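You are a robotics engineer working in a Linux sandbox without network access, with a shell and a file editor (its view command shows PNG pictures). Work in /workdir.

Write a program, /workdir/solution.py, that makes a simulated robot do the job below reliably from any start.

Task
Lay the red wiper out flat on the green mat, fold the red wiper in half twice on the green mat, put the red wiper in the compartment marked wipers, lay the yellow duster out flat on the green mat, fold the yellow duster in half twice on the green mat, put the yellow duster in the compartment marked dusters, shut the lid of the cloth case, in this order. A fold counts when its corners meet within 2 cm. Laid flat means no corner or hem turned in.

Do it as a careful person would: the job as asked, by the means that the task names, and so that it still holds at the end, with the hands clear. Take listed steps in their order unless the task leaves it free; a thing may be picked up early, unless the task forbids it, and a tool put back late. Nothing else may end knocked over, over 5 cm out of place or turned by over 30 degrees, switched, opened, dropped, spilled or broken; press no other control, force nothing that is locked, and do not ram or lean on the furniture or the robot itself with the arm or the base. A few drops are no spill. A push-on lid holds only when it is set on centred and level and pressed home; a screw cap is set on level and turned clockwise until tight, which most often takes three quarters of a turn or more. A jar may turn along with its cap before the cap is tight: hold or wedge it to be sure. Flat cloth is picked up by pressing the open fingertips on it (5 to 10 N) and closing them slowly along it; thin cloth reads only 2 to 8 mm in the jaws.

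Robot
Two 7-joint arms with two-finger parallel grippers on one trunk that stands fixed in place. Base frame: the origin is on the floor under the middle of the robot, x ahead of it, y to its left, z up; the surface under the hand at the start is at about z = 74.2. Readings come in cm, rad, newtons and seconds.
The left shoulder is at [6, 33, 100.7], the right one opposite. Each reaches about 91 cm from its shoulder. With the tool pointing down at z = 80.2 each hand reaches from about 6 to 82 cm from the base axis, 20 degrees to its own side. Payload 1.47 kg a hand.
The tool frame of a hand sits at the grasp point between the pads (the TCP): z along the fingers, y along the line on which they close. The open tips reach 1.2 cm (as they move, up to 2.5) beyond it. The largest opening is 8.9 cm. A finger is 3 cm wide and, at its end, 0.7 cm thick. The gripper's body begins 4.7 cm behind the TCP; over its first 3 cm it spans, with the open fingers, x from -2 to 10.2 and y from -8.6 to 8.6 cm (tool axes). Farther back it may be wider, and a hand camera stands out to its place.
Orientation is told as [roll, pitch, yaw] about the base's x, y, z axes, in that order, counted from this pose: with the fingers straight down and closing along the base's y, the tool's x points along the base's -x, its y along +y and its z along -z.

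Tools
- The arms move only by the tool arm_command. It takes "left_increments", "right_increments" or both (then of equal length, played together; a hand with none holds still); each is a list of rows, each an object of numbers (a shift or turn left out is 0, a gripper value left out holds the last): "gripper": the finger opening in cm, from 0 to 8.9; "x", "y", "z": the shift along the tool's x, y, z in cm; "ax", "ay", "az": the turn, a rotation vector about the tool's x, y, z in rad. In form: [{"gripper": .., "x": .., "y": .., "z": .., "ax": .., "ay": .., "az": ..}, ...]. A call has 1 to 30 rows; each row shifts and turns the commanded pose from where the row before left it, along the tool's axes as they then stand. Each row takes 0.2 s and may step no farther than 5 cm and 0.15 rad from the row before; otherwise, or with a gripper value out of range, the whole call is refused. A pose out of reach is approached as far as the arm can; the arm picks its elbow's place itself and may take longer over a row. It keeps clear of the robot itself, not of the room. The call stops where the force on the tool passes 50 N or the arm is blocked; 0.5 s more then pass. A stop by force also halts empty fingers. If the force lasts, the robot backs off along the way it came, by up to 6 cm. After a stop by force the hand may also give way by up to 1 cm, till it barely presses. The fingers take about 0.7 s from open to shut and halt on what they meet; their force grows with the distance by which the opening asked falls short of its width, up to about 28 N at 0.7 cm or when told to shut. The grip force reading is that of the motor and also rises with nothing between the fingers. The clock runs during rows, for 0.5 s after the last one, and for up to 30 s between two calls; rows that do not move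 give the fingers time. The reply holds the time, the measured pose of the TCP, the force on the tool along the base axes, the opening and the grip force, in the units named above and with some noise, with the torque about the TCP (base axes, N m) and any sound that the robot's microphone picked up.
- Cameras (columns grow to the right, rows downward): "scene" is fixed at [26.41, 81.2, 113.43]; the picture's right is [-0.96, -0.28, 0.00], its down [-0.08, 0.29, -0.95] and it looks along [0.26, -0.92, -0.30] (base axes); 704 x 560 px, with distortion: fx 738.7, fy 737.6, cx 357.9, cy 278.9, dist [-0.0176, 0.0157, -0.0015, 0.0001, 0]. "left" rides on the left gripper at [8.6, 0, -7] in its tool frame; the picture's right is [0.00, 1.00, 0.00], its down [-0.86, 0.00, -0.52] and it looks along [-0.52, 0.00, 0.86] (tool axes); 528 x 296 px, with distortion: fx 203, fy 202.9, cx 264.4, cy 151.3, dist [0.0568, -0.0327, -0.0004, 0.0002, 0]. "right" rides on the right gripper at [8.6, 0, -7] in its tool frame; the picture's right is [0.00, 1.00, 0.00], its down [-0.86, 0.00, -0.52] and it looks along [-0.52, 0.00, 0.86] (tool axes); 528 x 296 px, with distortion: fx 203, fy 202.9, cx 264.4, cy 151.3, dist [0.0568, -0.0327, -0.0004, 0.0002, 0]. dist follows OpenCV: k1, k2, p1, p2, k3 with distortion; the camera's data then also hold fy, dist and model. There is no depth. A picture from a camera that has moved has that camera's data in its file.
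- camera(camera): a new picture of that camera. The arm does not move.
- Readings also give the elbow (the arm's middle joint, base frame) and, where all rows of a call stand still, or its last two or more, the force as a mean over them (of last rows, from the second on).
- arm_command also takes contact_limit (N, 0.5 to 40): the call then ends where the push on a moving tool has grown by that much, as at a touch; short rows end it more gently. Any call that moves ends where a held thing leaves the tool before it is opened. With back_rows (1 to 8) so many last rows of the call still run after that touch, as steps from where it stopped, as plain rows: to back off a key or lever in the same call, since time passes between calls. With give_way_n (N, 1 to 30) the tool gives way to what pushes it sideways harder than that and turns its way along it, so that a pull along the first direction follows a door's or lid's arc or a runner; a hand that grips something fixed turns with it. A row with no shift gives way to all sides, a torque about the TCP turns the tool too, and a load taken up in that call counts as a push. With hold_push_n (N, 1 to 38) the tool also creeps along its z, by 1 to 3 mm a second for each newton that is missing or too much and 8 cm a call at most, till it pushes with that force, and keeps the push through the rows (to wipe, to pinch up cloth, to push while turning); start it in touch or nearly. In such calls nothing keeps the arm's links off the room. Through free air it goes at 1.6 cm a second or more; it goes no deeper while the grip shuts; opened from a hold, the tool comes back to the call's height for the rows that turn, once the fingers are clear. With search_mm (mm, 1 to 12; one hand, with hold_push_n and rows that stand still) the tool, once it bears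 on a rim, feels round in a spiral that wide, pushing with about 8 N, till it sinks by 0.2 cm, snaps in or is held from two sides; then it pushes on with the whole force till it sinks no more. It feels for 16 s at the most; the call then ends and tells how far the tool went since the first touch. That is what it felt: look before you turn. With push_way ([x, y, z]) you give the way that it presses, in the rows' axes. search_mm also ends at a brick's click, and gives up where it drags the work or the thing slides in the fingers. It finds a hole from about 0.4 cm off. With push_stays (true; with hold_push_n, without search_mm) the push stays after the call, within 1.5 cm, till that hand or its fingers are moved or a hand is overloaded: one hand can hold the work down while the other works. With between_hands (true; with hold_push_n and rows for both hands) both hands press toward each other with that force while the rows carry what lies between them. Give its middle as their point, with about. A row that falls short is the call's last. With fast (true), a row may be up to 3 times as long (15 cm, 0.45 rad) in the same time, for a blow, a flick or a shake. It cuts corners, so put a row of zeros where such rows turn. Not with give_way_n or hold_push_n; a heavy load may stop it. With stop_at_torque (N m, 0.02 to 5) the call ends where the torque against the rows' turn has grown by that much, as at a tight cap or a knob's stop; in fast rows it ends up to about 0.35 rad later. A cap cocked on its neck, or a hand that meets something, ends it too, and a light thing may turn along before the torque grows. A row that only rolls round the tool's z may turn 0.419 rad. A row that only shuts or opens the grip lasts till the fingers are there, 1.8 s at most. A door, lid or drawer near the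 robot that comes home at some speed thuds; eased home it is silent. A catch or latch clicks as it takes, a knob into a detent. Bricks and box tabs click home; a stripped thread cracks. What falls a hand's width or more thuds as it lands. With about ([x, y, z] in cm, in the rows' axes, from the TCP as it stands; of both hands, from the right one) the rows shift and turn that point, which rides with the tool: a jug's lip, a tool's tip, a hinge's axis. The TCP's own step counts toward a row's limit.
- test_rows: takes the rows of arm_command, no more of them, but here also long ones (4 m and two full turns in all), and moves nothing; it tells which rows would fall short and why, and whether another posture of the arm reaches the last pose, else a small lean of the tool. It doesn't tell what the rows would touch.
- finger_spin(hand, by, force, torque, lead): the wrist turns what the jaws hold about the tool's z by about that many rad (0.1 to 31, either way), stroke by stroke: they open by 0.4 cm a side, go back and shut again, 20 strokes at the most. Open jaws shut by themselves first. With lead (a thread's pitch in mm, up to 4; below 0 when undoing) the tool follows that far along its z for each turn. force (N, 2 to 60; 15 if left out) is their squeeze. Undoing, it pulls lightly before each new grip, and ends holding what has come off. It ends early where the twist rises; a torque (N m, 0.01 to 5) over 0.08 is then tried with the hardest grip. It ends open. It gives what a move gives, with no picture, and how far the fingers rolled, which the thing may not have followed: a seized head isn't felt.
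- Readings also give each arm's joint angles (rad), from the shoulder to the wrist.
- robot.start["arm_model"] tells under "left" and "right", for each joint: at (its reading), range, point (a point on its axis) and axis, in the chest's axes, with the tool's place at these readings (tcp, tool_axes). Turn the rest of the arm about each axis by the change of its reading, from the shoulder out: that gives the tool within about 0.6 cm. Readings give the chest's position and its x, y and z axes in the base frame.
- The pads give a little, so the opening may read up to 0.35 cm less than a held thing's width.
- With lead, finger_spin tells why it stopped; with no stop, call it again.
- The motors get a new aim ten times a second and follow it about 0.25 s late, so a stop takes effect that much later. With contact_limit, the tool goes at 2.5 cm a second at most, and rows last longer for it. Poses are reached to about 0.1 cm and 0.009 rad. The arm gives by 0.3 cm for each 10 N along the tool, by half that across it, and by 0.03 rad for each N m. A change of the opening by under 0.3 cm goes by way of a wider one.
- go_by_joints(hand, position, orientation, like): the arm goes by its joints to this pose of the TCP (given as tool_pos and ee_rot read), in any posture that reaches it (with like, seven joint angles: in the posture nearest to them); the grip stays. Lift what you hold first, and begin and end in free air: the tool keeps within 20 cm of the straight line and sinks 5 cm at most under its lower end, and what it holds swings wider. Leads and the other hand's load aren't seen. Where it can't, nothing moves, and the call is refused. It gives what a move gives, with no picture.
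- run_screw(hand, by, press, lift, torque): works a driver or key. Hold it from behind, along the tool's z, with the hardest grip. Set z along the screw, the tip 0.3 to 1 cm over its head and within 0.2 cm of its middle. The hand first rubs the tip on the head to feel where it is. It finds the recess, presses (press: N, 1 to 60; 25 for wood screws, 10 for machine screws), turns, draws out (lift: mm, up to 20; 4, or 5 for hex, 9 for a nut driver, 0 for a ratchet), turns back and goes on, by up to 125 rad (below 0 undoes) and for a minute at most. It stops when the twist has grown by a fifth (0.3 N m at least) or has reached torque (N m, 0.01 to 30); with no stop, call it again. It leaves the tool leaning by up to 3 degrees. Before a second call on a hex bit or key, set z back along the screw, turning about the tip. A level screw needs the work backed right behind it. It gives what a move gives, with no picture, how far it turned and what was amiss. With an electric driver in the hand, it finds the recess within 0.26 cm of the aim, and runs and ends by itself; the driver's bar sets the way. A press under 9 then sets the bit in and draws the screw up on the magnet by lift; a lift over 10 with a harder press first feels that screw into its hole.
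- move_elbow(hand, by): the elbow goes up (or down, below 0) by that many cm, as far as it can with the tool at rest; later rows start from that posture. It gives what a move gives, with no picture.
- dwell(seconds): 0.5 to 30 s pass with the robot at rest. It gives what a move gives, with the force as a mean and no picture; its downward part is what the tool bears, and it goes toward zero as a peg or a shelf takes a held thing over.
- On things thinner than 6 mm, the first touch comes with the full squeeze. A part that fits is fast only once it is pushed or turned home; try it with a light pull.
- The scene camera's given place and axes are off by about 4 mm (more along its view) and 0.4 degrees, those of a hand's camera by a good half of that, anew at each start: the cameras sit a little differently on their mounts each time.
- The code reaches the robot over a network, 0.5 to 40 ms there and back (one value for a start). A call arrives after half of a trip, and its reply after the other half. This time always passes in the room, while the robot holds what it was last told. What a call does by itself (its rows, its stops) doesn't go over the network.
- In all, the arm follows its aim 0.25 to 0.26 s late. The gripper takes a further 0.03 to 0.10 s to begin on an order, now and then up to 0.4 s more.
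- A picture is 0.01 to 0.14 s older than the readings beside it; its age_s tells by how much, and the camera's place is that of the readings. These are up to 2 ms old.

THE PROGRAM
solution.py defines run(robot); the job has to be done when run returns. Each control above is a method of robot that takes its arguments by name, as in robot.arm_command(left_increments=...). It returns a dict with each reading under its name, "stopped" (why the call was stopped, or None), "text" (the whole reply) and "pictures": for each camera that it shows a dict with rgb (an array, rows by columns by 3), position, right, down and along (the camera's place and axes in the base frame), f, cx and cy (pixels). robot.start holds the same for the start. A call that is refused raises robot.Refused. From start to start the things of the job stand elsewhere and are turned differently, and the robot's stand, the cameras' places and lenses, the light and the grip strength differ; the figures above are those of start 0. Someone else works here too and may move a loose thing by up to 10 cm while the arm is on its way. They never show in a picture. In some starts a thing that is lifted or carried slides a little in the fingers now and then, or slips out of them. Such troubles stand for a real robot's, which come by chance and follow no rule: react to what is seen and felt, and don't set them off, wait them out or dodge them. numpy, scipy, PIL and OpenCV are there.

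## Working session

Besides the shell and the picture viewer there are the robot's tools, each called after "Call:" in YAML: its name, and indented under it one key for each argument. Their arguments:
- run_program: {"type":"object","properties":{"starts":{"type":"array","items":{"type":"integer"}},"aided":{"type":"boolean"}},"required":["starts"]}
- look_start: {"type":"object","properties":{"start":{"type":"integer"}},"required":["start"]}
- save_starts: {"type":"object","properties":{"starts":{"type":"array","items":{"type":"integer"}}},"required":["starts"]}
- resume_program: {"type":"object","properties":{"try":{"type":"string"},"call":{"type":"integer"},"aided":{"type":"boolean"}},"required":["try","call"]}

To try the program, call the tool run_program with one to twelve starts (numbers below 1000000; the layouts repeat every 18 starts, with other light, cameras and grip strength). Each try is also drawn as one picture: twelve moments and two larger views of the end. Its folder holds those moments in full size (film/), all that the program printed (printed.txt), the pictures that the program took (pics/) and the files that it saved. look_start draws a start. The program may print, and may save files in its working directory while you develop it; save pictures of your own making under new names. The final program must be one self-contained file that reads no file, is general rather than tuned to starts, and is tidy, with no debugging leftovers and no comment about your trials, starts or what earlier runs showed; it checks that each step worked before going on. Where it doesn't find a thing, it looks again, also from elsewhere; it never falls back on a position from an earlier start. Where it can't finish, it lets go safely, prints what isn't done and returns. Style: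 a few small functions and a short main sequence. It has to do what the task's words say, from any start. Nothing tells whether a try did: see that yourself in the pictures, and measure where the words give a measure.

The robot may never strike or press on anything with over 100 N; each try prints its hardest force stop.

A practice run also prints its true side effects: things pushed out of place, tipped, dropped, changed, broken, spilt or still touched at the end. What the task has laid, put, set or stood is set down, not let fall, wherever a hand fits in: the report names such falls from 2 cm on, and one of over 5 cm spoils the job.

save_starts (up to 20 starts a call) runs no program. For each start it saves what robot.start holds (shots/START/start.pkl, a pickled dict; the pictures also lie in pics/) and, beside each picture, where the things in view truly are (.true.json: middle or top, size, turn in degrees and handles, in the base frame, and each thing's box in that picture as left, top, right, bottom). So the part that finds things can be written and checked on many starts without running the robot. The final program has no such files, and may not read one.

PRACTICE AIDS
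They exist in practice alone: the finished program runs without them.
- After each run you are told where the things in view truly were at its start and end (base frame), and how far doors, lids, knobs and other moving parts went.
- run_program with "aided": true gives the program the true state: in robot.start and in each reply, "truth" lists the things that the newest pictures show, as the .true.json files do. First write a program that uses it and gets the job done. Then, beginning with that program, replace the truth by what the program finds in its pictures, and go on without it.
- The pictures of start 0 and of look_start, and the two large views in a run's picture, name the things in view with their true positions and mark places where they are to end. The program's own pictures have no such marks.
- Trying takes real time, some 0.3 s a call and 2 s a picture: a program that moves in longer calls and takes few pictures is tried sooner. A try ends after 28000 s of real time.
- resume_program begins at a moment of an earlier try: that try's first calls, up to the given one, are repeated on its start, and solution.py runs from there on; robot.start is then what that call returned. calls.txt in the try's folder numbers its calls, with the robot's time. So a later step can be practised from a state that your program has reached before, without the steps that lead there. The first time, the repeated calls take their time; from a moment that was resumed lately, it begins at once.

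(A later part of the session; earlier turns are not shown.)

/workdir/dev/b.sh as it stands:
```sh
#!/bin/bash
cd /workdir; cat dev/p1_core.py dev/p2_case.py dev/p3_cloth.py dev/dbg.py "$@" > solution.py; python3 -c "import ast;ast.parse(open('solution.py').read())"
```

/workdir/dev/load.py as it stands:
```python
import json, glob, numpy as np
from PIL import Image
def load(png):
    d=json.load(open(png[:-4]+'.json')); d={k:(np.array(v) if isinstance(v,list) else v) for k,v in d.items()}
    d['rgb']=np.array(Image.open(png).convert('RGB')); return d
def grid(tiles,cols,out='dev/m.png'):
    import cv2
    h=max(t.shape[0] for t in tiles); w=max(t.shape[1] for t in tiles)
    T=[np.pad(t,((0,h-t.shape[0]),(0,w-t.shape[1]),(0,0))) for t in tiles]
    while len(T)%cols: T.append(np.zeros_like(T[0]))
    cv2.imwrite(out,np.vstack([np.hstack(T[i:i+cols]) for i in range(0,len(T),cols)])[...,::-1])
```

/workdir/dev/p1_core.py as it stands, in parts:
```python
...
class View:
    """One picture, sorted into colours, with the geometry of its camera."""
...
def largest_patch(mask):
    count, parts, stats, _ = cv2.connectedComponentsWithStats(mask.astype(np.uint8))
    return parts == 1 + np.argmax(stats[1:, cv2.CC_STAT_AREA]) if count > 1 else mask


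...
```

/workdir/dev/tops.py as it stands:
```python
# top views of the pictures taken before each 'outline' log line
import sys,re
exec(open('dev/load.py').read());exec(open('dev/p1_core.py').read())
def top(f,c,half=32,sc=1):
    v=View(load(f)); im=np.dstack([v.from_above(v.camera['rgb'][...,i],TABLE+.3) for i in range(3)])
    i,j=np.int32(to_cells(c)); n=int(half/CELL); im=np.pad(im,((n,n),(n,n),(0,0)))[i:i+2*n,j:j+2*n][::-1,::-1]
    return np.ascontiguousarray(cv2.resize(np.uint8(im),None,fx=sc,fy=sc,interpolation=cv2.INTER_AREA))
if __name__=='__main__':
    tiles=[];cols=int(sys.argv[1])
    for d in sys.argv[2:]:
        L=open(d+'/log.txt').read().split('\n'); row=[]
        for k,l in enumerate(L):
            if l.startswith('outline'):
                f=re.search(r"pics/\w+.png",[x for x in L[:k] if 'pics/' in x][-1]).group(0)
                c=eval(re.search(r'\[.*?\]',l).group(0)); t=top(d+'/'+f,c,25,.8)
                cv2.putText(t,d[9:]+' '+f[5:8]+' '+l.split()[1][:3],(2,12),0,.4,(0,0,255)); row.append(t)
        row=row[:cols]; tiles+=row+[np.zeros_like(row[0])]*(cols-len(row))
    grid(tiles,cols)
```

Call:
run_program:
  starts: [0,1,2,3,4,5,6,7,8,9,10,11]
  aided: true

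```text
start 0: the program ran to its end; ended at 196 s after 80 calls; force stops 0; side effects: none; picture: runs/008_start0/film.png
truly, at the start (base frame, cm): red wiper middle [48.5, 18.7, 75.9]; green mat top [58.7, -14.0, 74.2], turned -90.0 degrees; compartment marked wipers top [71.9, -22.1, 74.6], turned 113.0 degrees; yellow duster middle [67.9, 23.5, 76.0]; compartment marked dusters top [54.5, -29.7, 74.6], turned 113.0 degrees; cloth case lid middle [57.8, -13.5, 88.9], turned to 110.0 degrees (shut 0.0, open 110.0); cloth case middle [63.2, -25.9, 76.4], turned 113.0 degrees
truly, at the end (base frame, cm): red wiper middle [54.9, -12.0, 74.4]; green mat top [58.7, -14.0, 74.2], turned -90.0 degrees; compartment marked wipers top [47.1, -60.8, 74.4], turned -90.0 degrees; yellow duster middle [67.9, 23.5, 76.0]; compartment marked dusters top [66.1, -60.8, 74.4], turned -90.0 degrees
truly, parts that move: cloth case lid turns from 0 (shut) to 110 (open) degrees: 110 at the start, 110 to 110 on the way, 110 at the end
flat 2

start 1: the program ran to its end; ended at 261 s after 105 calls; force stops 0; side effects: none; picture: runs/008_start1/film.png
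truly, at the start (base frame, cm): red wiper middle [43.1, 23.7, 76.0]; green mat top [53.8, -9.0, 74.2], turned -90.0 degrees; compartment marked wipers top [41.0, -49.5, 74.5], turned -8.0 degrees; yellow duster middle [67.2, 27.4, 75.8]; compartment marked dusters top [43.6, -30.7, 74.6], turned -8.0 degrees; cloth case lid middle [55.7, -42.0, 88.8], turned to 110.0 degrees (shut 0.0, open 110.0); cloth case middle [42.3, -40.1, 76.4], turned -8.0 degrees
truly, at the end (base frame, cm): red wiper middle [43.1, 23.7, 76.0]; green mat top [53.8, -9.0, 74.2], turned -90.0 degrees; compartment marked wipers top [42.3, -55.3, 74.4], turned -90.0 degrees; yellow duster middle [52.4, -5.8, 74.5]; compartment marked dusters top [61.3, -55.3, 74.4], turned -90.0 degrees
truly, parts that move: cloth case lid turns from 0 (shut) to 110 (open) degrees: 110 at the start, 110 to 110 on the way, 110 at the end

start 2: the program ran to its end; ended at 155 s after 65 calls; force stops 1, the hardest at 50 N; side effects: none; picture: runs/008_start2/film.png
truly, at the start (base frame, cm): red wiper middle [30.3, 44.1, 76.2]; green mat top [43.8, 11.0, 74.2], turned -90.0 degrees; compartment marked wipers top [43.7, -28.5, 74.4], turned -106.0 degrees; yellow duster middle [58.2, 44.0, 76.0]; compartment marked dusters top [61.9, -33.7, 74.4], turned -106.0 degrees; cloth case middle [52.8, -31.1, 76.2], turned -106.0 degrees
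truly, at the end (base frame, cm): red wiper middle [48.2, 6.7, 74.4]; green mat top [43.8, 11.0, 74.2], turned -90.0 degrees; compartment marked wipers top [33.9, -37.4, 74.4], turned -89.0 degrees; yellow duster middle [58.2, 44.0, 76.0]; compartment marked dusters top [52.9, -37.2, 74.4], turned -89.0 degrees; cloth case lid middle [43.5, -50.9, 88.7], turned to 110.0 degrees (shut 0.0, open 110.0); cloth case middle [43.4, -37.3, 76.2], turned -89.0 degrees
truly, parts that move: cloth case lid turns from 0 (shut) to 110 (open) degrees: 110 at the start, 110 to 110 on the way, 110 at the end
flat 1

start 3: the program ran to its end; ended at 269 s after 107 calls; force stops 0; side effects: none; picture: runs/008_start3/film.png
truly, at the start (base frame, cm): red wiper middle [33.7, 24.1, 76.1]; green mat top [43.8, -14.0, 74.2], turned -90.0 degrees; compartment marked wipers top [40.0, -30.2, 74.6], turned -28.0 degrees; yellow duster middle [56.7, 27.2, 75.5]; compartment marked dusters top [49.0, -13.5, 74.6], turned -28.0 degrees; cloth case lid middle [56.4, -28.3, 88.9], turned to 110.0 degrees (shut 0.0, open 110.0); cloth case middle [44.5, -21.9, 76.4], turned -28.0 degrees
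truly, at the end (base frame, cm): red wiper middle [33.7, 24.1, 76.1]; green mat top [43.8, -14.0, 74.2], turned -90.0 degrees; compartment marked wipers top [32.5, -60.5, 74.4], turned -90.0 degrees; yellow duster middle [49.2, -13.6, 74.4]; compartment marked dusters top [51.5, -60.4, 74.4], turned -90.0 degrees
truly, parts that move: cloth case lid turns from 0 (shut) to 110 (open) degrees: 110 at the start, 110 to 110 on the way, 110 at the end

start 4: the program ran to its end; ended at 338 s after 137 calls; force stops 0; side effects: none; picture: runs/008_start4/film.png
truly, at the start (base frame, cm): red wiper middle [41.8, 29.9, 76.0]; green mat top [53.8, -9.0, 74.2], turned -90.0 degrees; compartment marked wipers top [63.1, -26.8, 74.6], turned -155.0 degrees; yellow duster middle [64.9, 25.8, 76.0]; compartment marked dusters top [71.1, -44.0, 74.5], turned -155.0 degrees; cloth case lid middle [54.9, -41.2, 88.8], turned to 110.0 degrees (shut 0.0, open 110.0); cloth case middle [67.1, -35.4, 76.4], turned -155.0 degrees
truly, at the end (base frame, cm): red wiper middle [53.9, -6.6, 74.6]; green mat top [53.8, -9.0, 74.2], turned -90.0 degrees; compartment marked wipers top [42.3, -55.6, 74.4], turned -89.0 degrees; yellow duster middle [64.9, 25.8, 76.0]; compartment marked dusters top [61.3, -55.4, 74.4], turned -89.0 degrees
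truly, parts that move: cloth case lid turns from 0 (shut) to 110 (open) degrees: 110 at the start, 110 to 110 on the way, 110 at the end

start 5: the program ran to its end; ended at 332 s after 139 calls; force stops 0; side effects: none; picture: runs/008_start5/film.png
truly, at the start (base frame, cm): red wiper middle [47.2, 27.3, 76.3]; green mat top [58.8, -14.0, 74.2], turned -90.0 degrees; compartment marked wipers top [69.3, -29.0, 74.6], turned 20.0 degrees; yellow duster middle [69.1, 23.6, 75.7]; compartment marked dusters top [62.7, -11.2, 74.6], turned 20.0 degrees; cloth case middle [66.0, -20.1, 76.4], turned 20.0 degrees; cloth case lid middle [78.7, -15.4, 88.9], turned to 110.0 degrees (shut 0.0, open 110.0)
truly, at the end (base frame, cm): red wiper middle [47.2, 27.3, 76.3]; green mat top [58.8, -14.0, 74.2], turned -90.0 degrees; compartment marked wipers top [47.1, -60.7, 74.4], turned -90.0 degrees; yellow duster middle [48.8, -12.9, 75.0]; compartment marked dusters top [66.1, -60.7, 74.4], turned -90.0 degrees
truly, parts that move: cloth case lid turns from 0 (shut) to 110 (open) degrees: 110 at the start, 110 to 110 on the way, 110 at the end

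start 6: the program ran to its end; ended at 341 s after 131 calls; force stops 0; side effects: none; picture: runs/008_start6/film.png
truly, at the start (base frame, cm): red wiper middle [48.2, 25.9, 75.8]; green mat top [58.8, -14.0, 74.2], turned -90.0 degrees; compartment marked wipers top [73.9, -12.7, 74.6], turned 144.0 degrees; yellow duster middle [69.2, 18.3, 75.8]; cloth case lid middle [57.4, -12.4, 88.9], turned to 110.0 degrees (shut 0.0, open 110.0)
truly, at the end (base frame, cm): red wiper middle [55.5, -13.4, 74.7]; green mat top [58.8, -14.0, 74.2], turned -90.0 degrees; compartment marked wipers top [47.1, -61.0, 74.4], turned -90.0 degrees; yellow duster middle [69.2, 18.3, 75.8]; compartment marked dusters top [66.1, -60.8, 74.4], turned -90.0 degrees
truly, parts that move: cloth case lid turns from 0 (shut) to 110 (open) degrees: 110 at the start, 110 to 110 on the way, 110 at the end

start 7: the program ran to its end; ended at 250 s after 103 calls; force stops 0; side effects: none; picture: runs/008_start7/film.png
truly, at the start (base frame, cm): red wiper middle [39.5, 33.1, 75.9]; green mat top [48.8, -4.0, 74.2], turned -90.0 degrees; compartment marked wipers top [62.7, -32.1, 74.6], turned 154.0 degrees; yellow duster middle [61.4, 27.5, 76.0]; compartment marked dusters top [54.3, -49.2, 74.5], turned 154.0 degrees; cloth case lid middle [46.3, -34.8, 88.8], turned to 110.0 degrees (shut 0.0, open 110.0); cloth case middle [58.5, -40.7, 76.4], turned 154.0 degrees
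truly, at the end (base frame, cm): red wiper middle [39.5, 33.1, 75.9]; green mat top [48.8, -4.0, 74.2], turned -90.0 degrees; compartment marked wipers top [37.6, -50.9, 74.4], turned -90.0 degrees; yellow duster middle [56.6, 7.4, 75.5]; compartment marked dusters top [56.6, -50.8, 74.4], turned -90.0 degrees
truly, parts that move: cloth case lid turns from 0 (shut) to 110 (open) degrees: 110 at the start, 110 to 110 on the way, 110 at the end

start 8: the program ran to its end; ended at 287 s after 118 calls; force stops 0; side effects: none; picture: runs/008_start8/film.png
truly, at the start (base frame, cm): red wiper middle [35.8, 27.7, 75.9]; green mat top [48.8, -9.0, 74.2], turned -90.0 degrees; compartment marked wipers top [46.6, -35.9, 74.6], turned 5.0 degrees; yellow duster middle [60.5, 26.7, 76.1]; compartment marked dusters top [45.0, -16.9, 74.6], turned 5.0 degrees; cloth case lid middle [59.3, -25.2, 88.9], turned to 110.0 degrees (shut 0.0, open 110.0); cloth case middle [45.8, -26.4, 76.4], turned 5.0 degrees
truly, at the end (base frame, cm): red wiper middle [52.6, -7.5, 74.4]; green mat top [48.8, -9.0, 74.2], turned -90.0 degrees; compartment marked wipers top [37.4, -55.9, 74.4], turned -89.0 degrees; yellow duster middle [60.5, 26.7, 76.1]; compartment marked dusters top [56.4, -55.8, 74.4], turned -89.0 degrees
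truly, parts that move: cloth case lid turns from 0 (shut) to 110 (open) degrees: 110 at the start, 110 to 110 on the way, 110 at the end
flat 4

start 9: the program ran to its end; ended at 134 s after 58 calls; force stops 0; side effects: none; picture: runs/008_start9/film.png
truly, at the start (base frame, cm): red wiper middle [45.4, 18.0, 75.9]; green mat top [58.8, -14.0, 74.2], turned -90.0 degrees; compartment marked wipers top [72.1, -13.6, 74.6], turned -167.0 degrees; yellow duster middle [67.2, 21.4, 75.8]; compartment marked dusters top [76.5, -32.0, 74.6], turned -167.0 degrees; cloth case lid middle [61.1, -25.9, 88.9], turned to 110.0 degrees (shut 0.0, open 110.0); cloth case middle [74.3, -22.8, 76.4], turned -167.0 degrees
truly, at the end (base frame, cm): red wiper middle [45.4, 18.0, 75.9]; green mat top [58.8, -14.0, 74.2], turned -90.0 degrees; compartment marked wipers top [47.0, -61.3, 74.4], turned -90.0 degrees; yellow duster middle [56.0, -4.8, 76.0]; compartment marked dusters top [66.0, -61.2, 74.4], turned -90.0 degrees
truly, parts that move: cloth case lid turns from 0 (shut) to 110 (open) degrees: 110 at the start, 110 to 110 on the way, 110 at the end

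start 10: the program ran to its end; ended at 321 s after 129 calls; force stops 0; side effects: none; picture: runs/008_start10/film.png
truly, at the start (base frame, cm): red wiper middle [41.6, 31.8, 75.6]; green mat top [53.7, -4.0, 74.2], turned -90.0 degrees; compartment marked wipers top [54.9, -18.3, 74.6], turned 29.0 degrees; yellow duster middle [63.4, 32.0, 75.8]; compartment marked dusters top [45.7, -1.7, 74.6], turned 29.0 degrees; cloth case lid middle [62.2, -3.5, 88.9], turned to 110.0 degrees (shut 0.0, open 110.0); cloth case middle [50.3, -10.0, 76.4], turned 29.0 degrees
truly, at the end (base frame, cm): red wiper middle [51.9, -1.5, 74.6]; green mat top [53.7, -4.0, 74.2], turned -90.0 degrees; compartment marked wipers top [42.3, -50.8, 74.4], turned -90.0 degrees; yellow duster middle [63.4, 32.0, 75.8]; compartment marked dusters top [61.3, -50.7, 74.4], turned -90.0 degrees
truly, parts that move: cloth case lid turns from 0 (shut) to 110 (open) degrees: 110 at the start, 110 to 110 on the way, 110 at the end

start 11: the program ran to its end; ended at 303 s after 118 calls; force stops 0; side effects: none; picture: runs/008_start11/film.png
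truly, at the start (base frame, cm): red wiper middle [35.8, 28.7, 76.1]; green mat top [48.8, -4.0, 74.2], turned -90.0 degrees; compartment marked wipers top [67.3, -46.3, 74.4], turned 86.0 degrees; yellow duster middle [61.2, 28.0, 75.9]; compartment marked dusters top [48.3, -45.0, 74.4], turned 86.0 degrees; cloth case lid middle [58.8, -32.2, 88.7], turned to 110.0 degrees (shut 0.0, open 110.0); cloth case middle [57.8, -45.7, 76.2], turned 86.0 degrees
truly, at the end (base frame, cm): red wiper middle [35.8, 28.7, 76.1]; green mat top [48.8, -4.0, 74.2], turned -90.0 degrees; compartment marked wipers top [37.1, -50.6, 74.4], turned -89.0 degrees; yellow duster middle [53.1, -3.5, 74.5]; compartment marked dusters top [56.1, -50.4, 74.4], turned -89.0 degrees
truly, parts that move: cloth case lid turns from 0 (shut) to 110 (open) degrees: 110 at the start, 110 to 110 on the way, 110 at the end
```

```bash
cd /workdir && python3 dev/tops.py 8 runs/008_start{0,2,4,6,8,10} && cp dev/m.png dev/m1.png && python3 dev/tops.py 8 runs/008_start{1,3,5,7,9,11} && for s in 0 2 4 6 8 10 1 3 5 7 9 11; do echo "== $s: $(grep -v '^#\|grip\|^case' runs/008_start$s/log.txt | sed -e 's/outline \([0-9]*\)[.0-9]* [A-Za-z]* \[[^]]*\]/O\1/' -e 's/side \([0-9.]*\) \([0-9.]*\).*/S\1,\2/' -e 's/kink.*/K/' -e 's/laid True//' -e 's/  span//' | tr '\n' ' ')"; done
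```

```text
== 0: O212 [14.54, 23.28] O314 [15.9, 28.78] kite 27.71 O335 [15.85, 30.88] O389 [19.3, 32.8] kite 29.72 K  20.44 -> 21.13  O678 [25.96, 29.08] S1.06,28.65  24.24 -> 24.73  O828 [29.48, 29.67] S0.8,29.03  24.36 -> 24.5  O842 [29.44, 29.64] FLAT 
== 2: O227 [16.61, 20.94] O391 [21.29, 27.2] kite 27.56 O419 [21.56, 28.45] O389 [18.69, 30.02] kite 27.95 K  21.77 -> 25.98  O496 [24.5, 29.13] S1.0,26.97  22.8 -> 24.99  O817 [29.04, 29.11] FLAT 
== 4: O264 [15.5, 23.9] O425 [22.11, 29.77] kite 29.6 O442 [22.1, 30.34] O337 [14.64, 32.43] kite 30.76 K O382 [16.4, 33.31] O336 [17.57, 30.85] kite 31.01 K  22.12 -> 23.91  O618 [26.72, 27.63] S1.97,24.38 pinch failed O620 [27.13, 27.82] S4.39,25.48 pinch failed laid False O654 [27.36, 29.56] S3.77,24.74  21.23 -> 21.61  O632 [26.56, 28.58] S2.56,23.27  18.97 -> 20.48  O711 [27.39, 29.8] S2.64,25.69  20.81 -> 21.25  O757 [27.74, 29.43] 
== 6: O253 [15.86, 21.73] O413 [19.35, 28.49] kite 26.54 O430 [19.46, 28.46] O271 [14.37, 27.01] kite 25.62 O283 [15.15, 26.78] O328 [15.39, 32.55] kite 30.23 K  21.16 -> 22.91  O542 [21.14, 30.12] S1.21,26.57 pinch failed O549 [22.09, 30.03] S4.6,20.5  17.14 -> 18.03 laid False O388 [17.51, 30.36] S8.88,25.22  20.4 -> 20.54  O541 [24.68, 27.34] S2.78,26.27  20.79 -> 21.29  O599 [25.47, 26.58] S2.76,23.07  18.43 -> 18.23  O744 [28.11, 29.49] 
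== 8: O234 [16.69, 22.09] O346 [18.08, 31.63] kite 30.51 O378 [18.31, 33.82] O322 [17.29, 25.27] kite 25.58 K  19.94 -> 21.11  O491 [23.38, 28.88] S3.48,23.21  18.81 -> 21.99  O804 [29.23, 29.25] S1.19,27.4  23.13 -> 23.47  O796 [29.24, 29.31] S1.56,26.98 pinch failed O798 [29.23, 29.66] S4.14,28.95  23.64 -> 24.06  O796 [28.53, 29.6] S1.71,27.95  23.71 -> 23.58  O837 [29.55, 29.59] FLAT 
== 10: O320 [18.63, 22.38] O476 [25.54, 26.58] kite 27.78 O480 [24.95, 27.2] O535 [28.37, 28.88] kite 33.46 K O529 [27.51, 27.6] O464 [19.58, 31.19] kite 30.85 K  22.15 -> 23.59  O830 [29.93, 30.04] S1.42,27.54  23.59 -> 25.27  O818 [28.96, 30.0] S1.21,28.91  24.85 -> 24.93  O830 [29.4, 29.8] S1.22,28.01  23.9 -> 25.36  O852 [29.88, 30.05] S1.95,28.16  24.13 -> 25.17  O799 [29.46, 29.78] 
== 1: O261 [15.46, 21.4] O395 [17.95, 32.38] kite 31.6 K  18.46 -> 19.92  O535 [25.13, 27.19] S2.78,21.78  18.13 -> 19.69  O671 [26.15, 28.61] S3.37,25.58  20.21 -> 20.87  O742 [28.6, 29.0] S1.99,27.24  22.68 -> 23.03  O801 [29.03, 29.34] S1.85,26.13 pinch failed O806 [29.0, 29.4] S3.98,23.43 pinch failed laid False O763 [28.68, 29.09] 
== 3: O244 [14.4, 22.77] O345 [14.94, 30.9] kite 28.15 O360 [15.05, 31.04] O422 [19.67, 28.37] kite 27.37 K  19.19 -> 21.22  O531 [24.87, 27.63] S3.73,22.31  19.02 -> 19.53  O773 [28.81, 29.32] S1.95,28.39  23.95 -> 25.54  O822 [29.37, 29.85] S1.49,27.62  23.35 -> 23.79  O817 [29.4, 29.6] S2.49,28.43  23.6 -> 24.95  O826 [29.69, 29.74] 
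== 5: O240 [15.18, 20.81] O301 [16.99, 27.48] kite 27.82 O330 [16.36, 31.32] O371 [21.57, 25.92] kite 27.05 O391 [21.91, 25.99] O313 [14.66, 28.65] kite 25.91 O334 [14.9, 28.83] laid False O331 [14.76, 28.88] S2.53,27.44  22.6 -> 23.15  O375 [16.37, 29.34] S4.14,19.07 pinch failed O361 [15.45, 29.47] S4.03,19.69 pinch failed laid False O343 [14.89, 29.51] S2.46,25.29  21.19 -> 21.53  O364 [17.24, 29.52] S5.0,18.09 pinch failed O358 [16.22, 29.72] S5.41,26.57  21.49 -> 22.02  O526 [25.71, 25.72] 
== 7: O230 [14.79, 19.26] O404 [20.33, 26.43] kite 26.4 O411 [20.04, 27.71] O324 [15.8, 26.95] kite 23.34 O355 [15.74, 27.6] O319 [14.6, 26.47] kite 24.22 O335 [14.44, 27.18] laid False O340 [14.57, 27.33] S4.17,26.71  21.4 -> 22.01  O376 [14.17, 32.31] S2.84,23.02  19.84 -> 20.9  O721 [28.0, 28.31] S1.68,27.64  22.45 -> 23.19 laid False O280 [13.53, 36.04] side None None None None 
== 9: O229 [13.77, 22.27] O389 [24.81, 26.2] kite 30.11 O409 [25.58, 25.73] drag failed O255 [13.54, 26.9] O183 [13.02, 19.69] kite 20.21 O198 [13.62, 20.85] laid False O195 [13.33, 20.71] side None None None None 
== 11: O252 [15.77, 22.09] O378 [20.89, 25.98] kite 24.19 O388 [20.82, 26.36] O250 [14.43, 23.91] kite 23.24 O264 [13.83, 26.03] O270 [13.52, 25.7] kite 23.88 O286 [13.22, 27.07] laid False O294 [13.36, 27.64] S6.68,26.2  21.44 -> 22.46  O443 [16.53, 29.55] S2.47,27.55  23.45 -> 23.74  O437 [22.22, 28.34] S4.23,19.42  16.43 -> 28.84  O496 [25.18, 29.93] S1.9,25.64  21.81 -> 22.54  O805 [28.89, 29.72] 
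```

View /workdir/dev/m1.png

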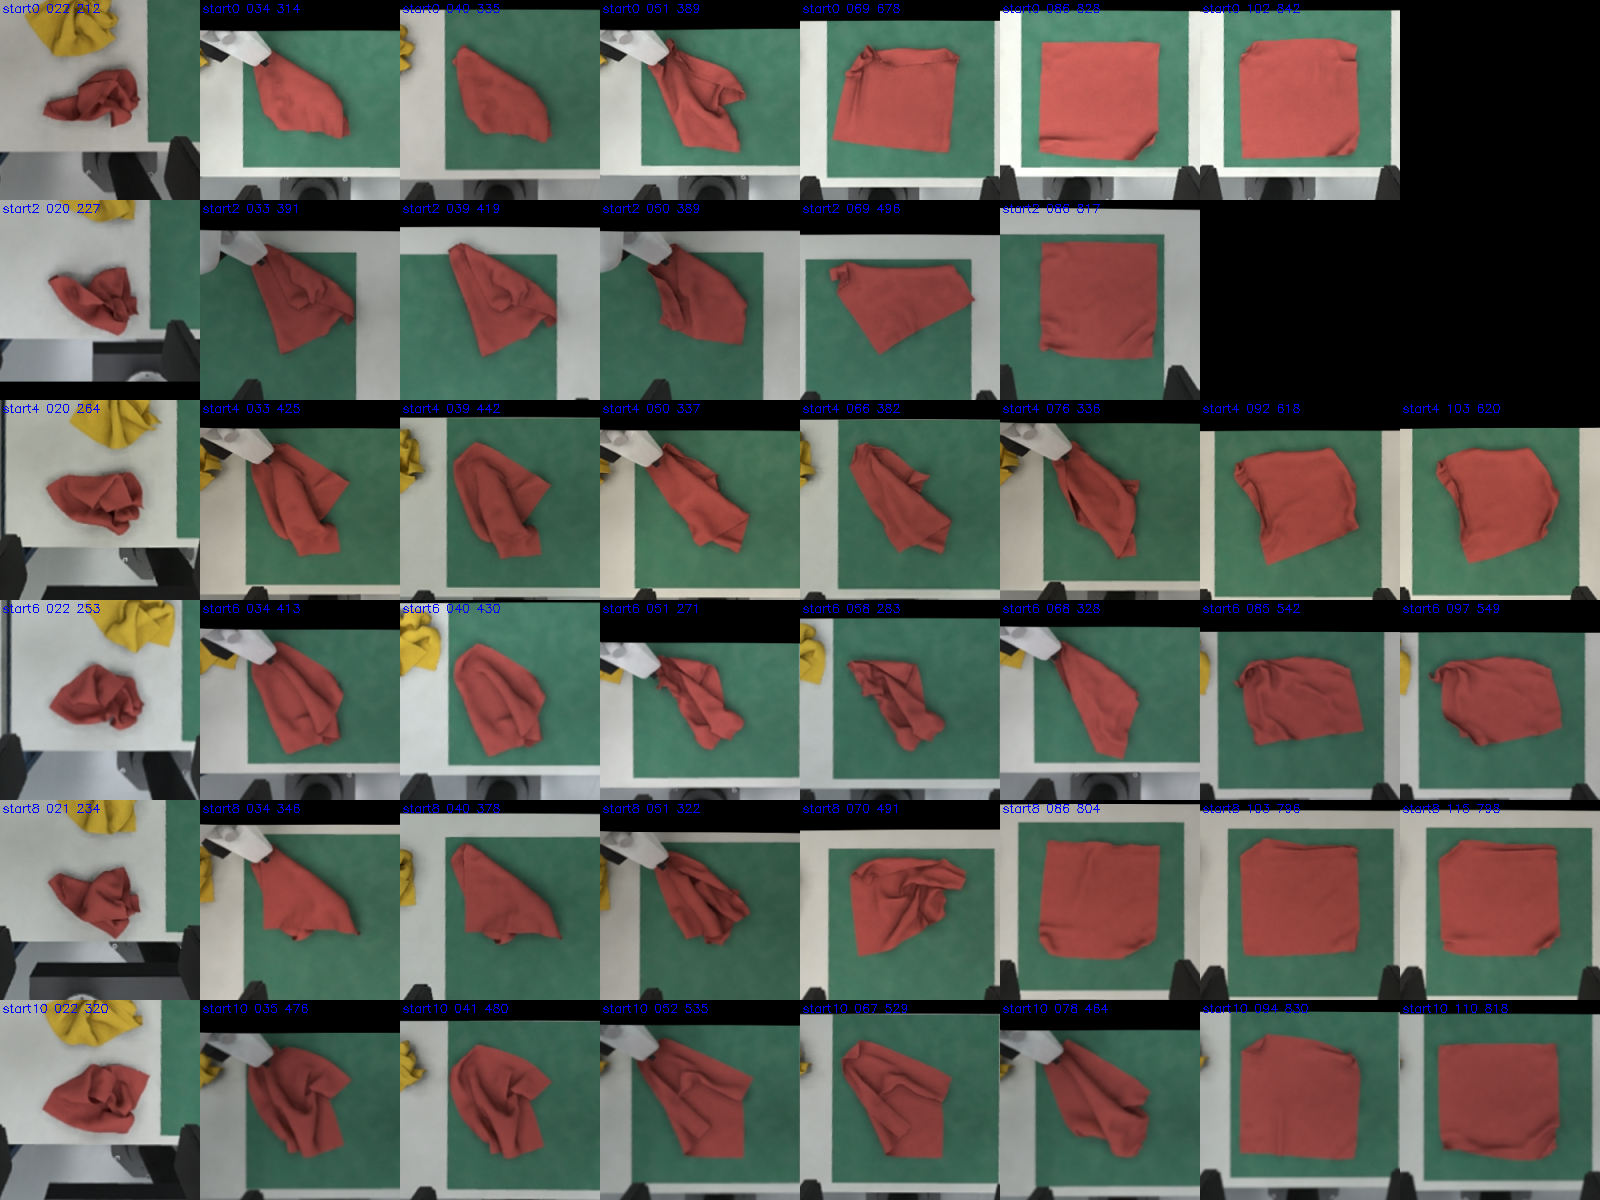

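View /workdir/dev/m.png

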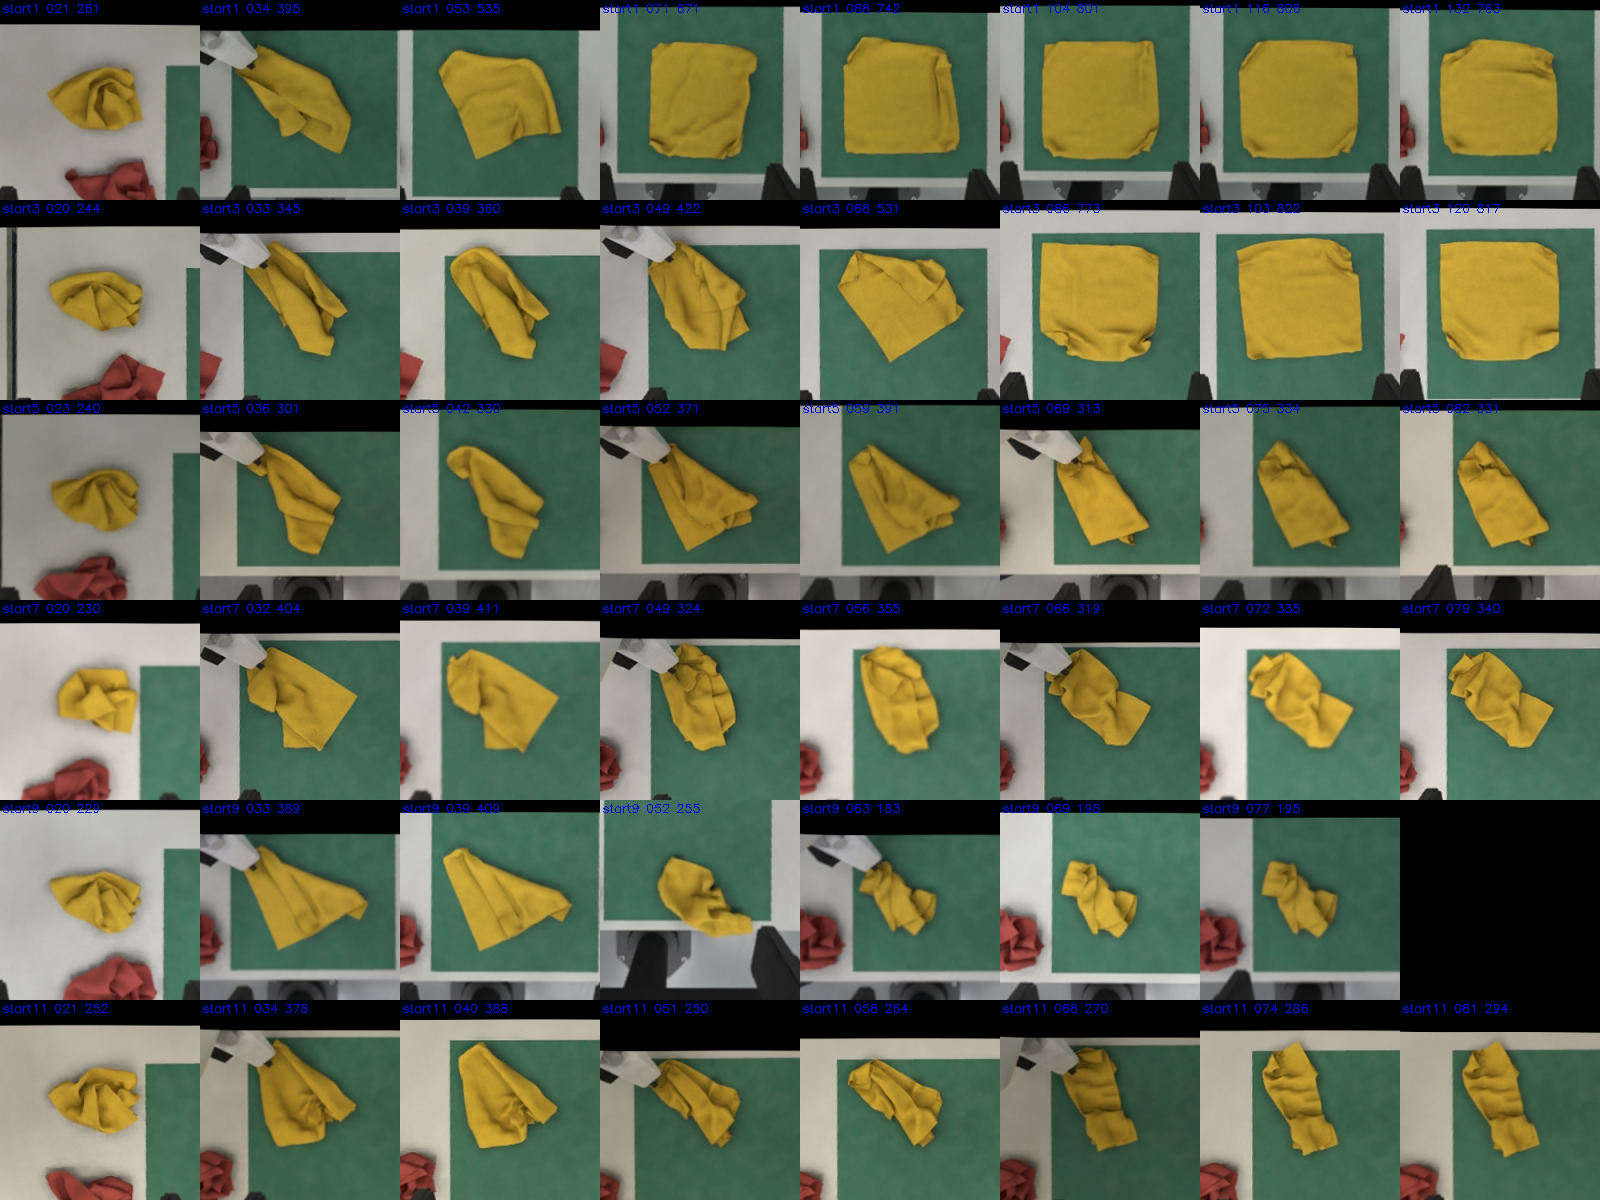

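```bash
cd /workdir && grep -B7 "pinch failed" runs/008_start{1,4,8}/log.txt | grep -v "pic\|outline" | cut -c9-250 | head -48; python3 - <<'E'
import glob,re
from PIL import Image
exec(open('dev/load.py').read())
import cv2
T=[]
for s,k in ((0,2),(2,1),(10,2),(3,3),(1,3),(8,2)):
    f=sorted(glob.glob(f'runs/008_start{s}/pics/*scene.png'))[1:][k]
    T.append(cv2.resize(np.array(Image.open(f).convert('RGB')),None,fx=.7,fy=.7,interpolation=cv2.INTER_AREA))
grid(T,3)
E
```

```text
_start1/log.txt-#83 t=202.4 real=575 l:[62.2, 4.28, 76.94] f=[-0.4, 0.4, -0.1] w=4.75 j7=-0.169 r:[62.84, -17.71, 77.05] f=[0.6, -0.5, 0.9] w=4.83 j7=2.131 
_start1/log.txt-#84 t=210.5 real=600 l:[62.34, 4.16, 76.82] f=[0.7, 0.1, 6.5] w=0.4 j7=-0.169 r:[62.97, -17.77, 76.77] f=[0.3, 0.0, 7.6] w=0.0 j7=2.126 
_start1/log.txt-  grip [3.4, 22.8]
_start1/log.txt-#85 t=211.2 real=603 l:[62.34, 4.16, 76.82] f=[-0.4, 0.1, 5.9] w=0.4 j7=-0.169 r:[62.97, -17.77, 76.77] f=[0.3, 0.0, 7.1] w=0.0 j7=2.126 
_start1/log.txt-  grip [3.4, 22.6]
_start1/log.txt-#86 t=212.3 real=607 l:[62.05, 4.33, 77.81] f=[-0.2, 0.8, -0.1] w=0.23 j7=-0.173 r:[62.72, -17.91, 78.06] f=[-0.5, 0.2, 0.5] w=0.0 j7=2.142 stopped in row 3 (right hand): the held thing left the tool; the commanded pose is now
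_start1/log.txt-  grip [27.9, 22.7]
_start1/log.txt:pinch failed

_start1/log.txt-#93 t=228.9 real=624 l:[62.65, 1.9, 77.0] f=[0.7, -1.0, -0.6] w=4.76 j7=2.642 r:[62.23, -18.2, 76.89] f=[0.3, 0.5, -0.2] w=4.85 j7=-0.862 
_start1/log.txt-#94 t=238.8 real=657 l:[62.78, 1.59, 76.95] f=[-0.5, -1.0, 8.0] w=0.48 j7=2.637 r:[62.56, -18.26, 76.79] f=[0.7, -0.6, 6.1] w=0.01 j7=-0.857 
_start1/log.txt-  grip [7.1, 22.6]
_start1/log.txt-#95 t=239.5 real=661 l:[62.78, 1.59, 76.95] f=[-1.5, -2.7, 7.9] w=0.48 j7=2.637 r:[62.56, -18.26, 76.79] f=[-0.1, -1.6, 6.2] w=0.01 j7=-0.857 
_start1/log.txt-  grip [6.7, 22.5]
_start1/log.txt-#96 t=240.7 real=665 l:[62.48, 2.22, 78.0] f=[-0.7, -0.2, 0.3] w=0.41 j7=2.641 r:[61.98, -18.06, 78.14] f=[0.4, 0.5, 1.2] w=0.01 j7=-0.843 stopped in row 3 (right hand): the held thing left the tool; the commanded pose is now 
_start1/log.txt-  grip [4.3, 22.9]
_start1/log.txt:pinch failed

_start4/log.txt-#73 t=181.9 real=535 l:[43.8, -2.75, 77.01] f=[0.5, -0.1, 0.1] w=4.78 j7=2.124 r:[51.31, -21.13, 76.96] f=[0.1, -0.5, 0.8] w=4.74 j7=0.585 
_start4/log.txt-#74 t=190.2 real=576 l:[43.81, -2.82, 76.8] f=[-0.1, -0.4, 5.2] w=0.0 j7=2.119 r:[51.57, -21.02, 76.91] f=[1.5, 1.5, 7.3] w=0.37 j7=0.571 
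_start4/log.txt-  grip [23.2, 3.7]
_start4/log.txt-#75 t=191.0 real=581 l:[43.81, -2.82, 76.8] f=[-0.1, -0.1, 4.4] w=0.0 j7=2.119 r:[51.57, -21.02, 76.91] f=[-0.4, 1.1, 7.5] w=0.37 j7=0.571 
_start4/log.txt-  grip [22.8, 4.1]
_start4/log.txt-#76 t=192.1 real=586 l:[43.69, -2.67, 78.2] f=[0.0, -0.6, 1.6] w=0.0 j7=2.114 r:[51.22, -21.2, 78.01] f=[0.0, 0.3, 1.4] w=0.37 j7=0.6 stopped in row 3 (left hand): the held thing left the tool; the commanded pose is now the me
_start4/log.txt-  grip [22.1, 3.6]
_start4/log.txt:pinch failed

_start4/log.txt-#83 t=206.0 real=602 l:[64.19, 2.83, 76.9] f=[0.0, 0.5, -0.7] w=4.79 j7=0.243 r:[43.82, -3.95, 77.1] f=[0.0, 0.0, -0.8] w=4.81 j7=2.73 
_start4/log.txt-#84 t=214.1 real=629 l:[64.45, 2.91, 76.96] f=[-0.2, 2.0, 7.4] w=0.73 j7=0.257 r:[43.85, -3.71, 76.83] f=[-1.5, 0.5, 7.3] w=0.12 j7=2.724 
_start4/log.txt-  grip [11.5, 1.4]
_start4/log.txt-#85 t=214.8 real=633 l:[64.45, 2.91, 76.96] f=[-0.8, 2.5, 7.5] w=0.73 j7=0.257 r:[43.85, -3.71, 76.83] f=[-3.2, 0.7, 6.2] w=0.12 j7=2.724 
_start4/log.txt-  grip [11.9, 1.3]
_start4/log.txt-#86 t=215.9 real=637 l:[64.06, 2.75, 77.93] f=[-0.7, -0.5, 1.2] w=0.27 j7=0.239 r:[43.77, -4.02, 77.89] f=[1.0, 0.9, 0.2] w=0.05 j7=2.723 stopped in row 3 (right hand): the held thing left the tool; the commanded pose is now t
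_start4/log.txt-  grip [27.2, 0.0]
_start4/log.txt:pinch failed

_start8/log.txt-#82 t=199.4 real=544 l:[40.53, 5.09, 76.94] f=[0.6, -0.4, -1.2] w=4.8 j7=1.674 r:[41.63, -17.74, 77.04] f=[-0.4, 1.1, 0.1] w=4.79 j7=1.274 
_start8/log.txt-#83 t=207.7 real=570 l:[40.64, 4.96, 76.81] f=[-2.9, 0.4, 8.5] w=0.02 j7=1.688 r:[41.7, -17.64, 76.81] f=[-2.5, 0.8, 7.4] w=0.23 j7=1.267 
_start8/log.txt-  grip [3.0, 25.8]
_start8/log.txt-#84 t=208.4 real=572 l:[40.64, 4.96, 76.81] f=[-1.9, 0.7, 7.4] w=0.02 j7=1.688 r:[41.7, -17.64, 76.81] f=[-1.2, 0.9, 6.6] w=0.23 j7=1.267 
_start8/log.txt-  grip [2.5, 26.0]
_start8/log.txt-#85 t=209.7 real=576 l:[40.51, 5.24, 78.3] f=[-0.6, 0.2, 0.7] w=0.02 j7=1.642 r:[41.57, -17.76, 78.47] f=[0.1, 0.9, 0.2] w=0.23 j7=1.253 stopped in row 3 (left hand): the held thing left the tool; the commanded pose is now the
_start8/log.txt-  grip [2.2, 25.7]
_start8/log.txt:pinch failed
```

View /workdir/dev/m.png

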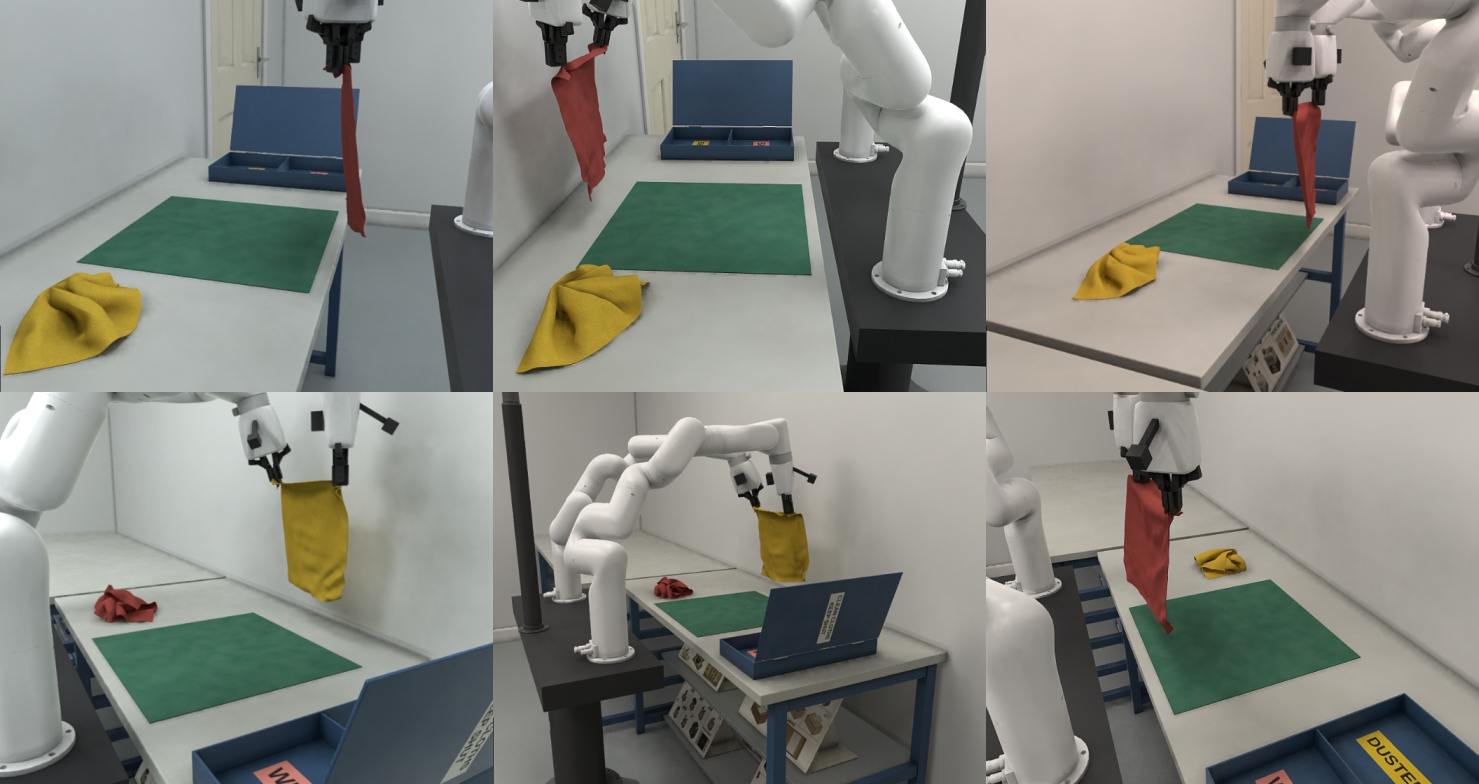

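```bash
cd /workdir && cat > dev/zoom.py <<'E'
# zoom.py COLS files... : crops round the cloth (colour by start parity unless COL env), upscaled
import sys,os,re
exec(open('dev/load.py').read());exec(open('dev/p1_core.py').read())
def crop(f,colour,size=390):
    v=View(load(f)); m=largest_patch(v.colour[colour]); ys,xs=np.nonzero(m)
    cy,cx=(ys.min()+ys.max())/2,(xs.min()+xs.max())/2; h=max(np.ptp(ys),np.ptp(xs))/2+8; s=size/2/h
    t=cv2.warpAffine(v.camera['rgb'],np.array([[s,0,size/2-s*cx],[0,s,size/2-s*cy]]),(size,size),flags=cv2.INTER_CUBIC)
    t=np.uint8(np.clip(t*(200/np.percentile(t[...,0],95)),0,255))
    cv2.putText(t,re.sub(r'runs/\d+_|pics/|.png','',f),(2,12),0,.4,(0,0,255)); return t
if __name__=='__main__':
    grid([crop(f,os.environ.get('COL') or ['red','yellow'][int(re.search(r'start(\d+)',f).group(1))%2]) for f in sys.argv[2:]],int(sys.argv[1]))
E
python3 dev/zoom.py 4 runs/008_start1/pics/{071,088,104,132}_*t.png runs/008_start3/pics/{086,103,120,137}_*t.png runs/008_start0/pics/{086,102}_*t.png runs/008_start10/pics/{110,126}_*t.png 2>&1 | tail -3; ls runs/008_start3/pics/*t.png runs/008_start10/pics/*t.png| cut -c20- | tr '\n' ' '
```

```text
           ~~~~^^^
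  File "<string>", line 4, in load
FileNotFoundError: [Errno 2] No such file or directory: 'runs/008_start3/pics/137_*t.json'
cs/000_left.png cs/000_right.png cs/005_right.png cs/007_right.png cs/022_left.png cs/035_right.png cs/041_left.png cs/052_right.png cs/067_left.png cs/078_right.png cs/094_right.png cs/110_right.png cs/126_right.png cs/143_right.png cs/159_right.png s/000_left.png s/000_right.png s/005_right.png s/007_right.png s/020_left.png s/033_right.png s/039_left.png s/049_right.png s/068_right.png s/086_right.png s/103_right.png s/120_right.png s/136_right.png 
```

View /workdir/dev/m.png

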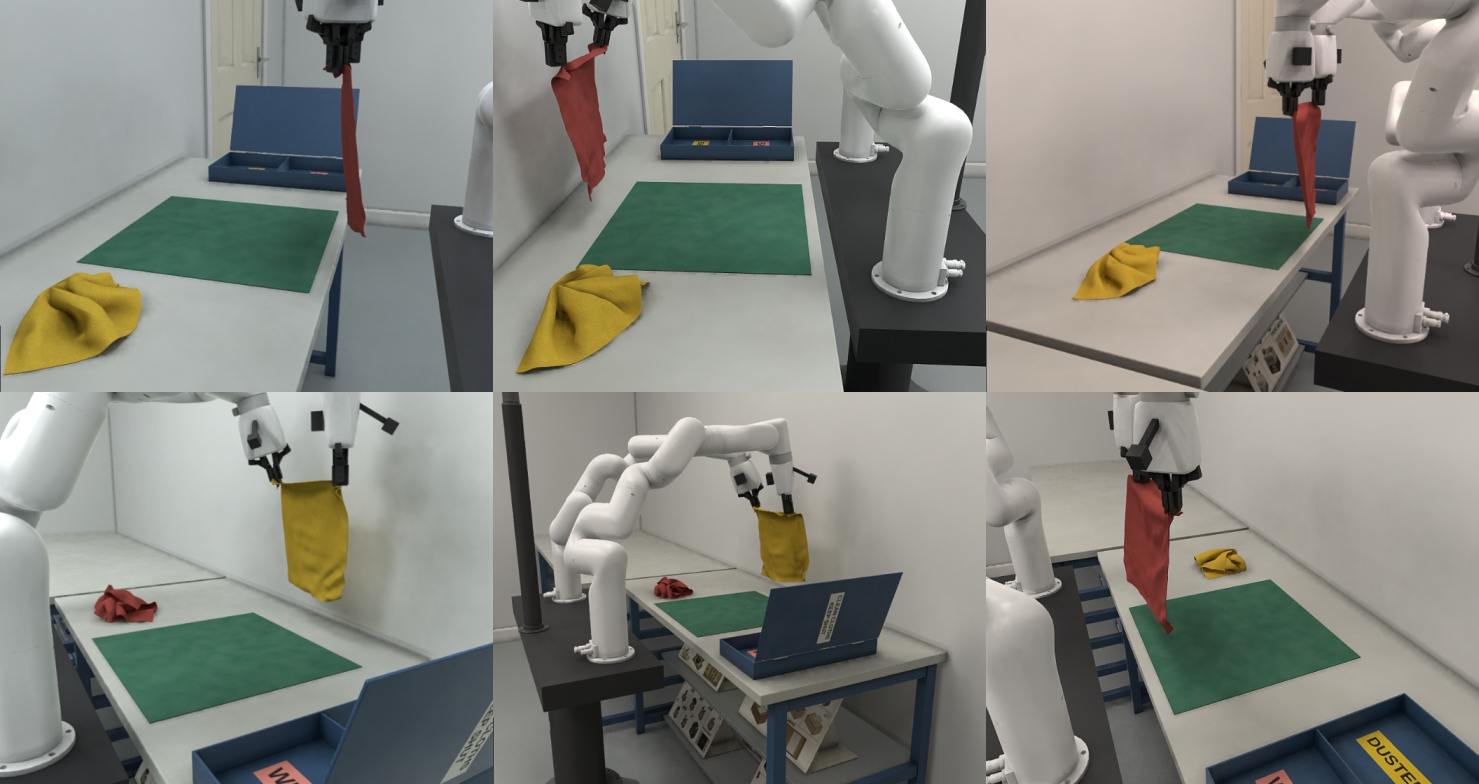

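```bash
cd /workdir && python3 dev/zoom.py 4 runs/008_start1/pics/{071,088,104,132}_*t.png runs/008_start3/pics/{086,103,120,136}_*t.png runs/008_start10/pics/{110,126,143,159}_*t.png && echo ok
```

```text
ok
```

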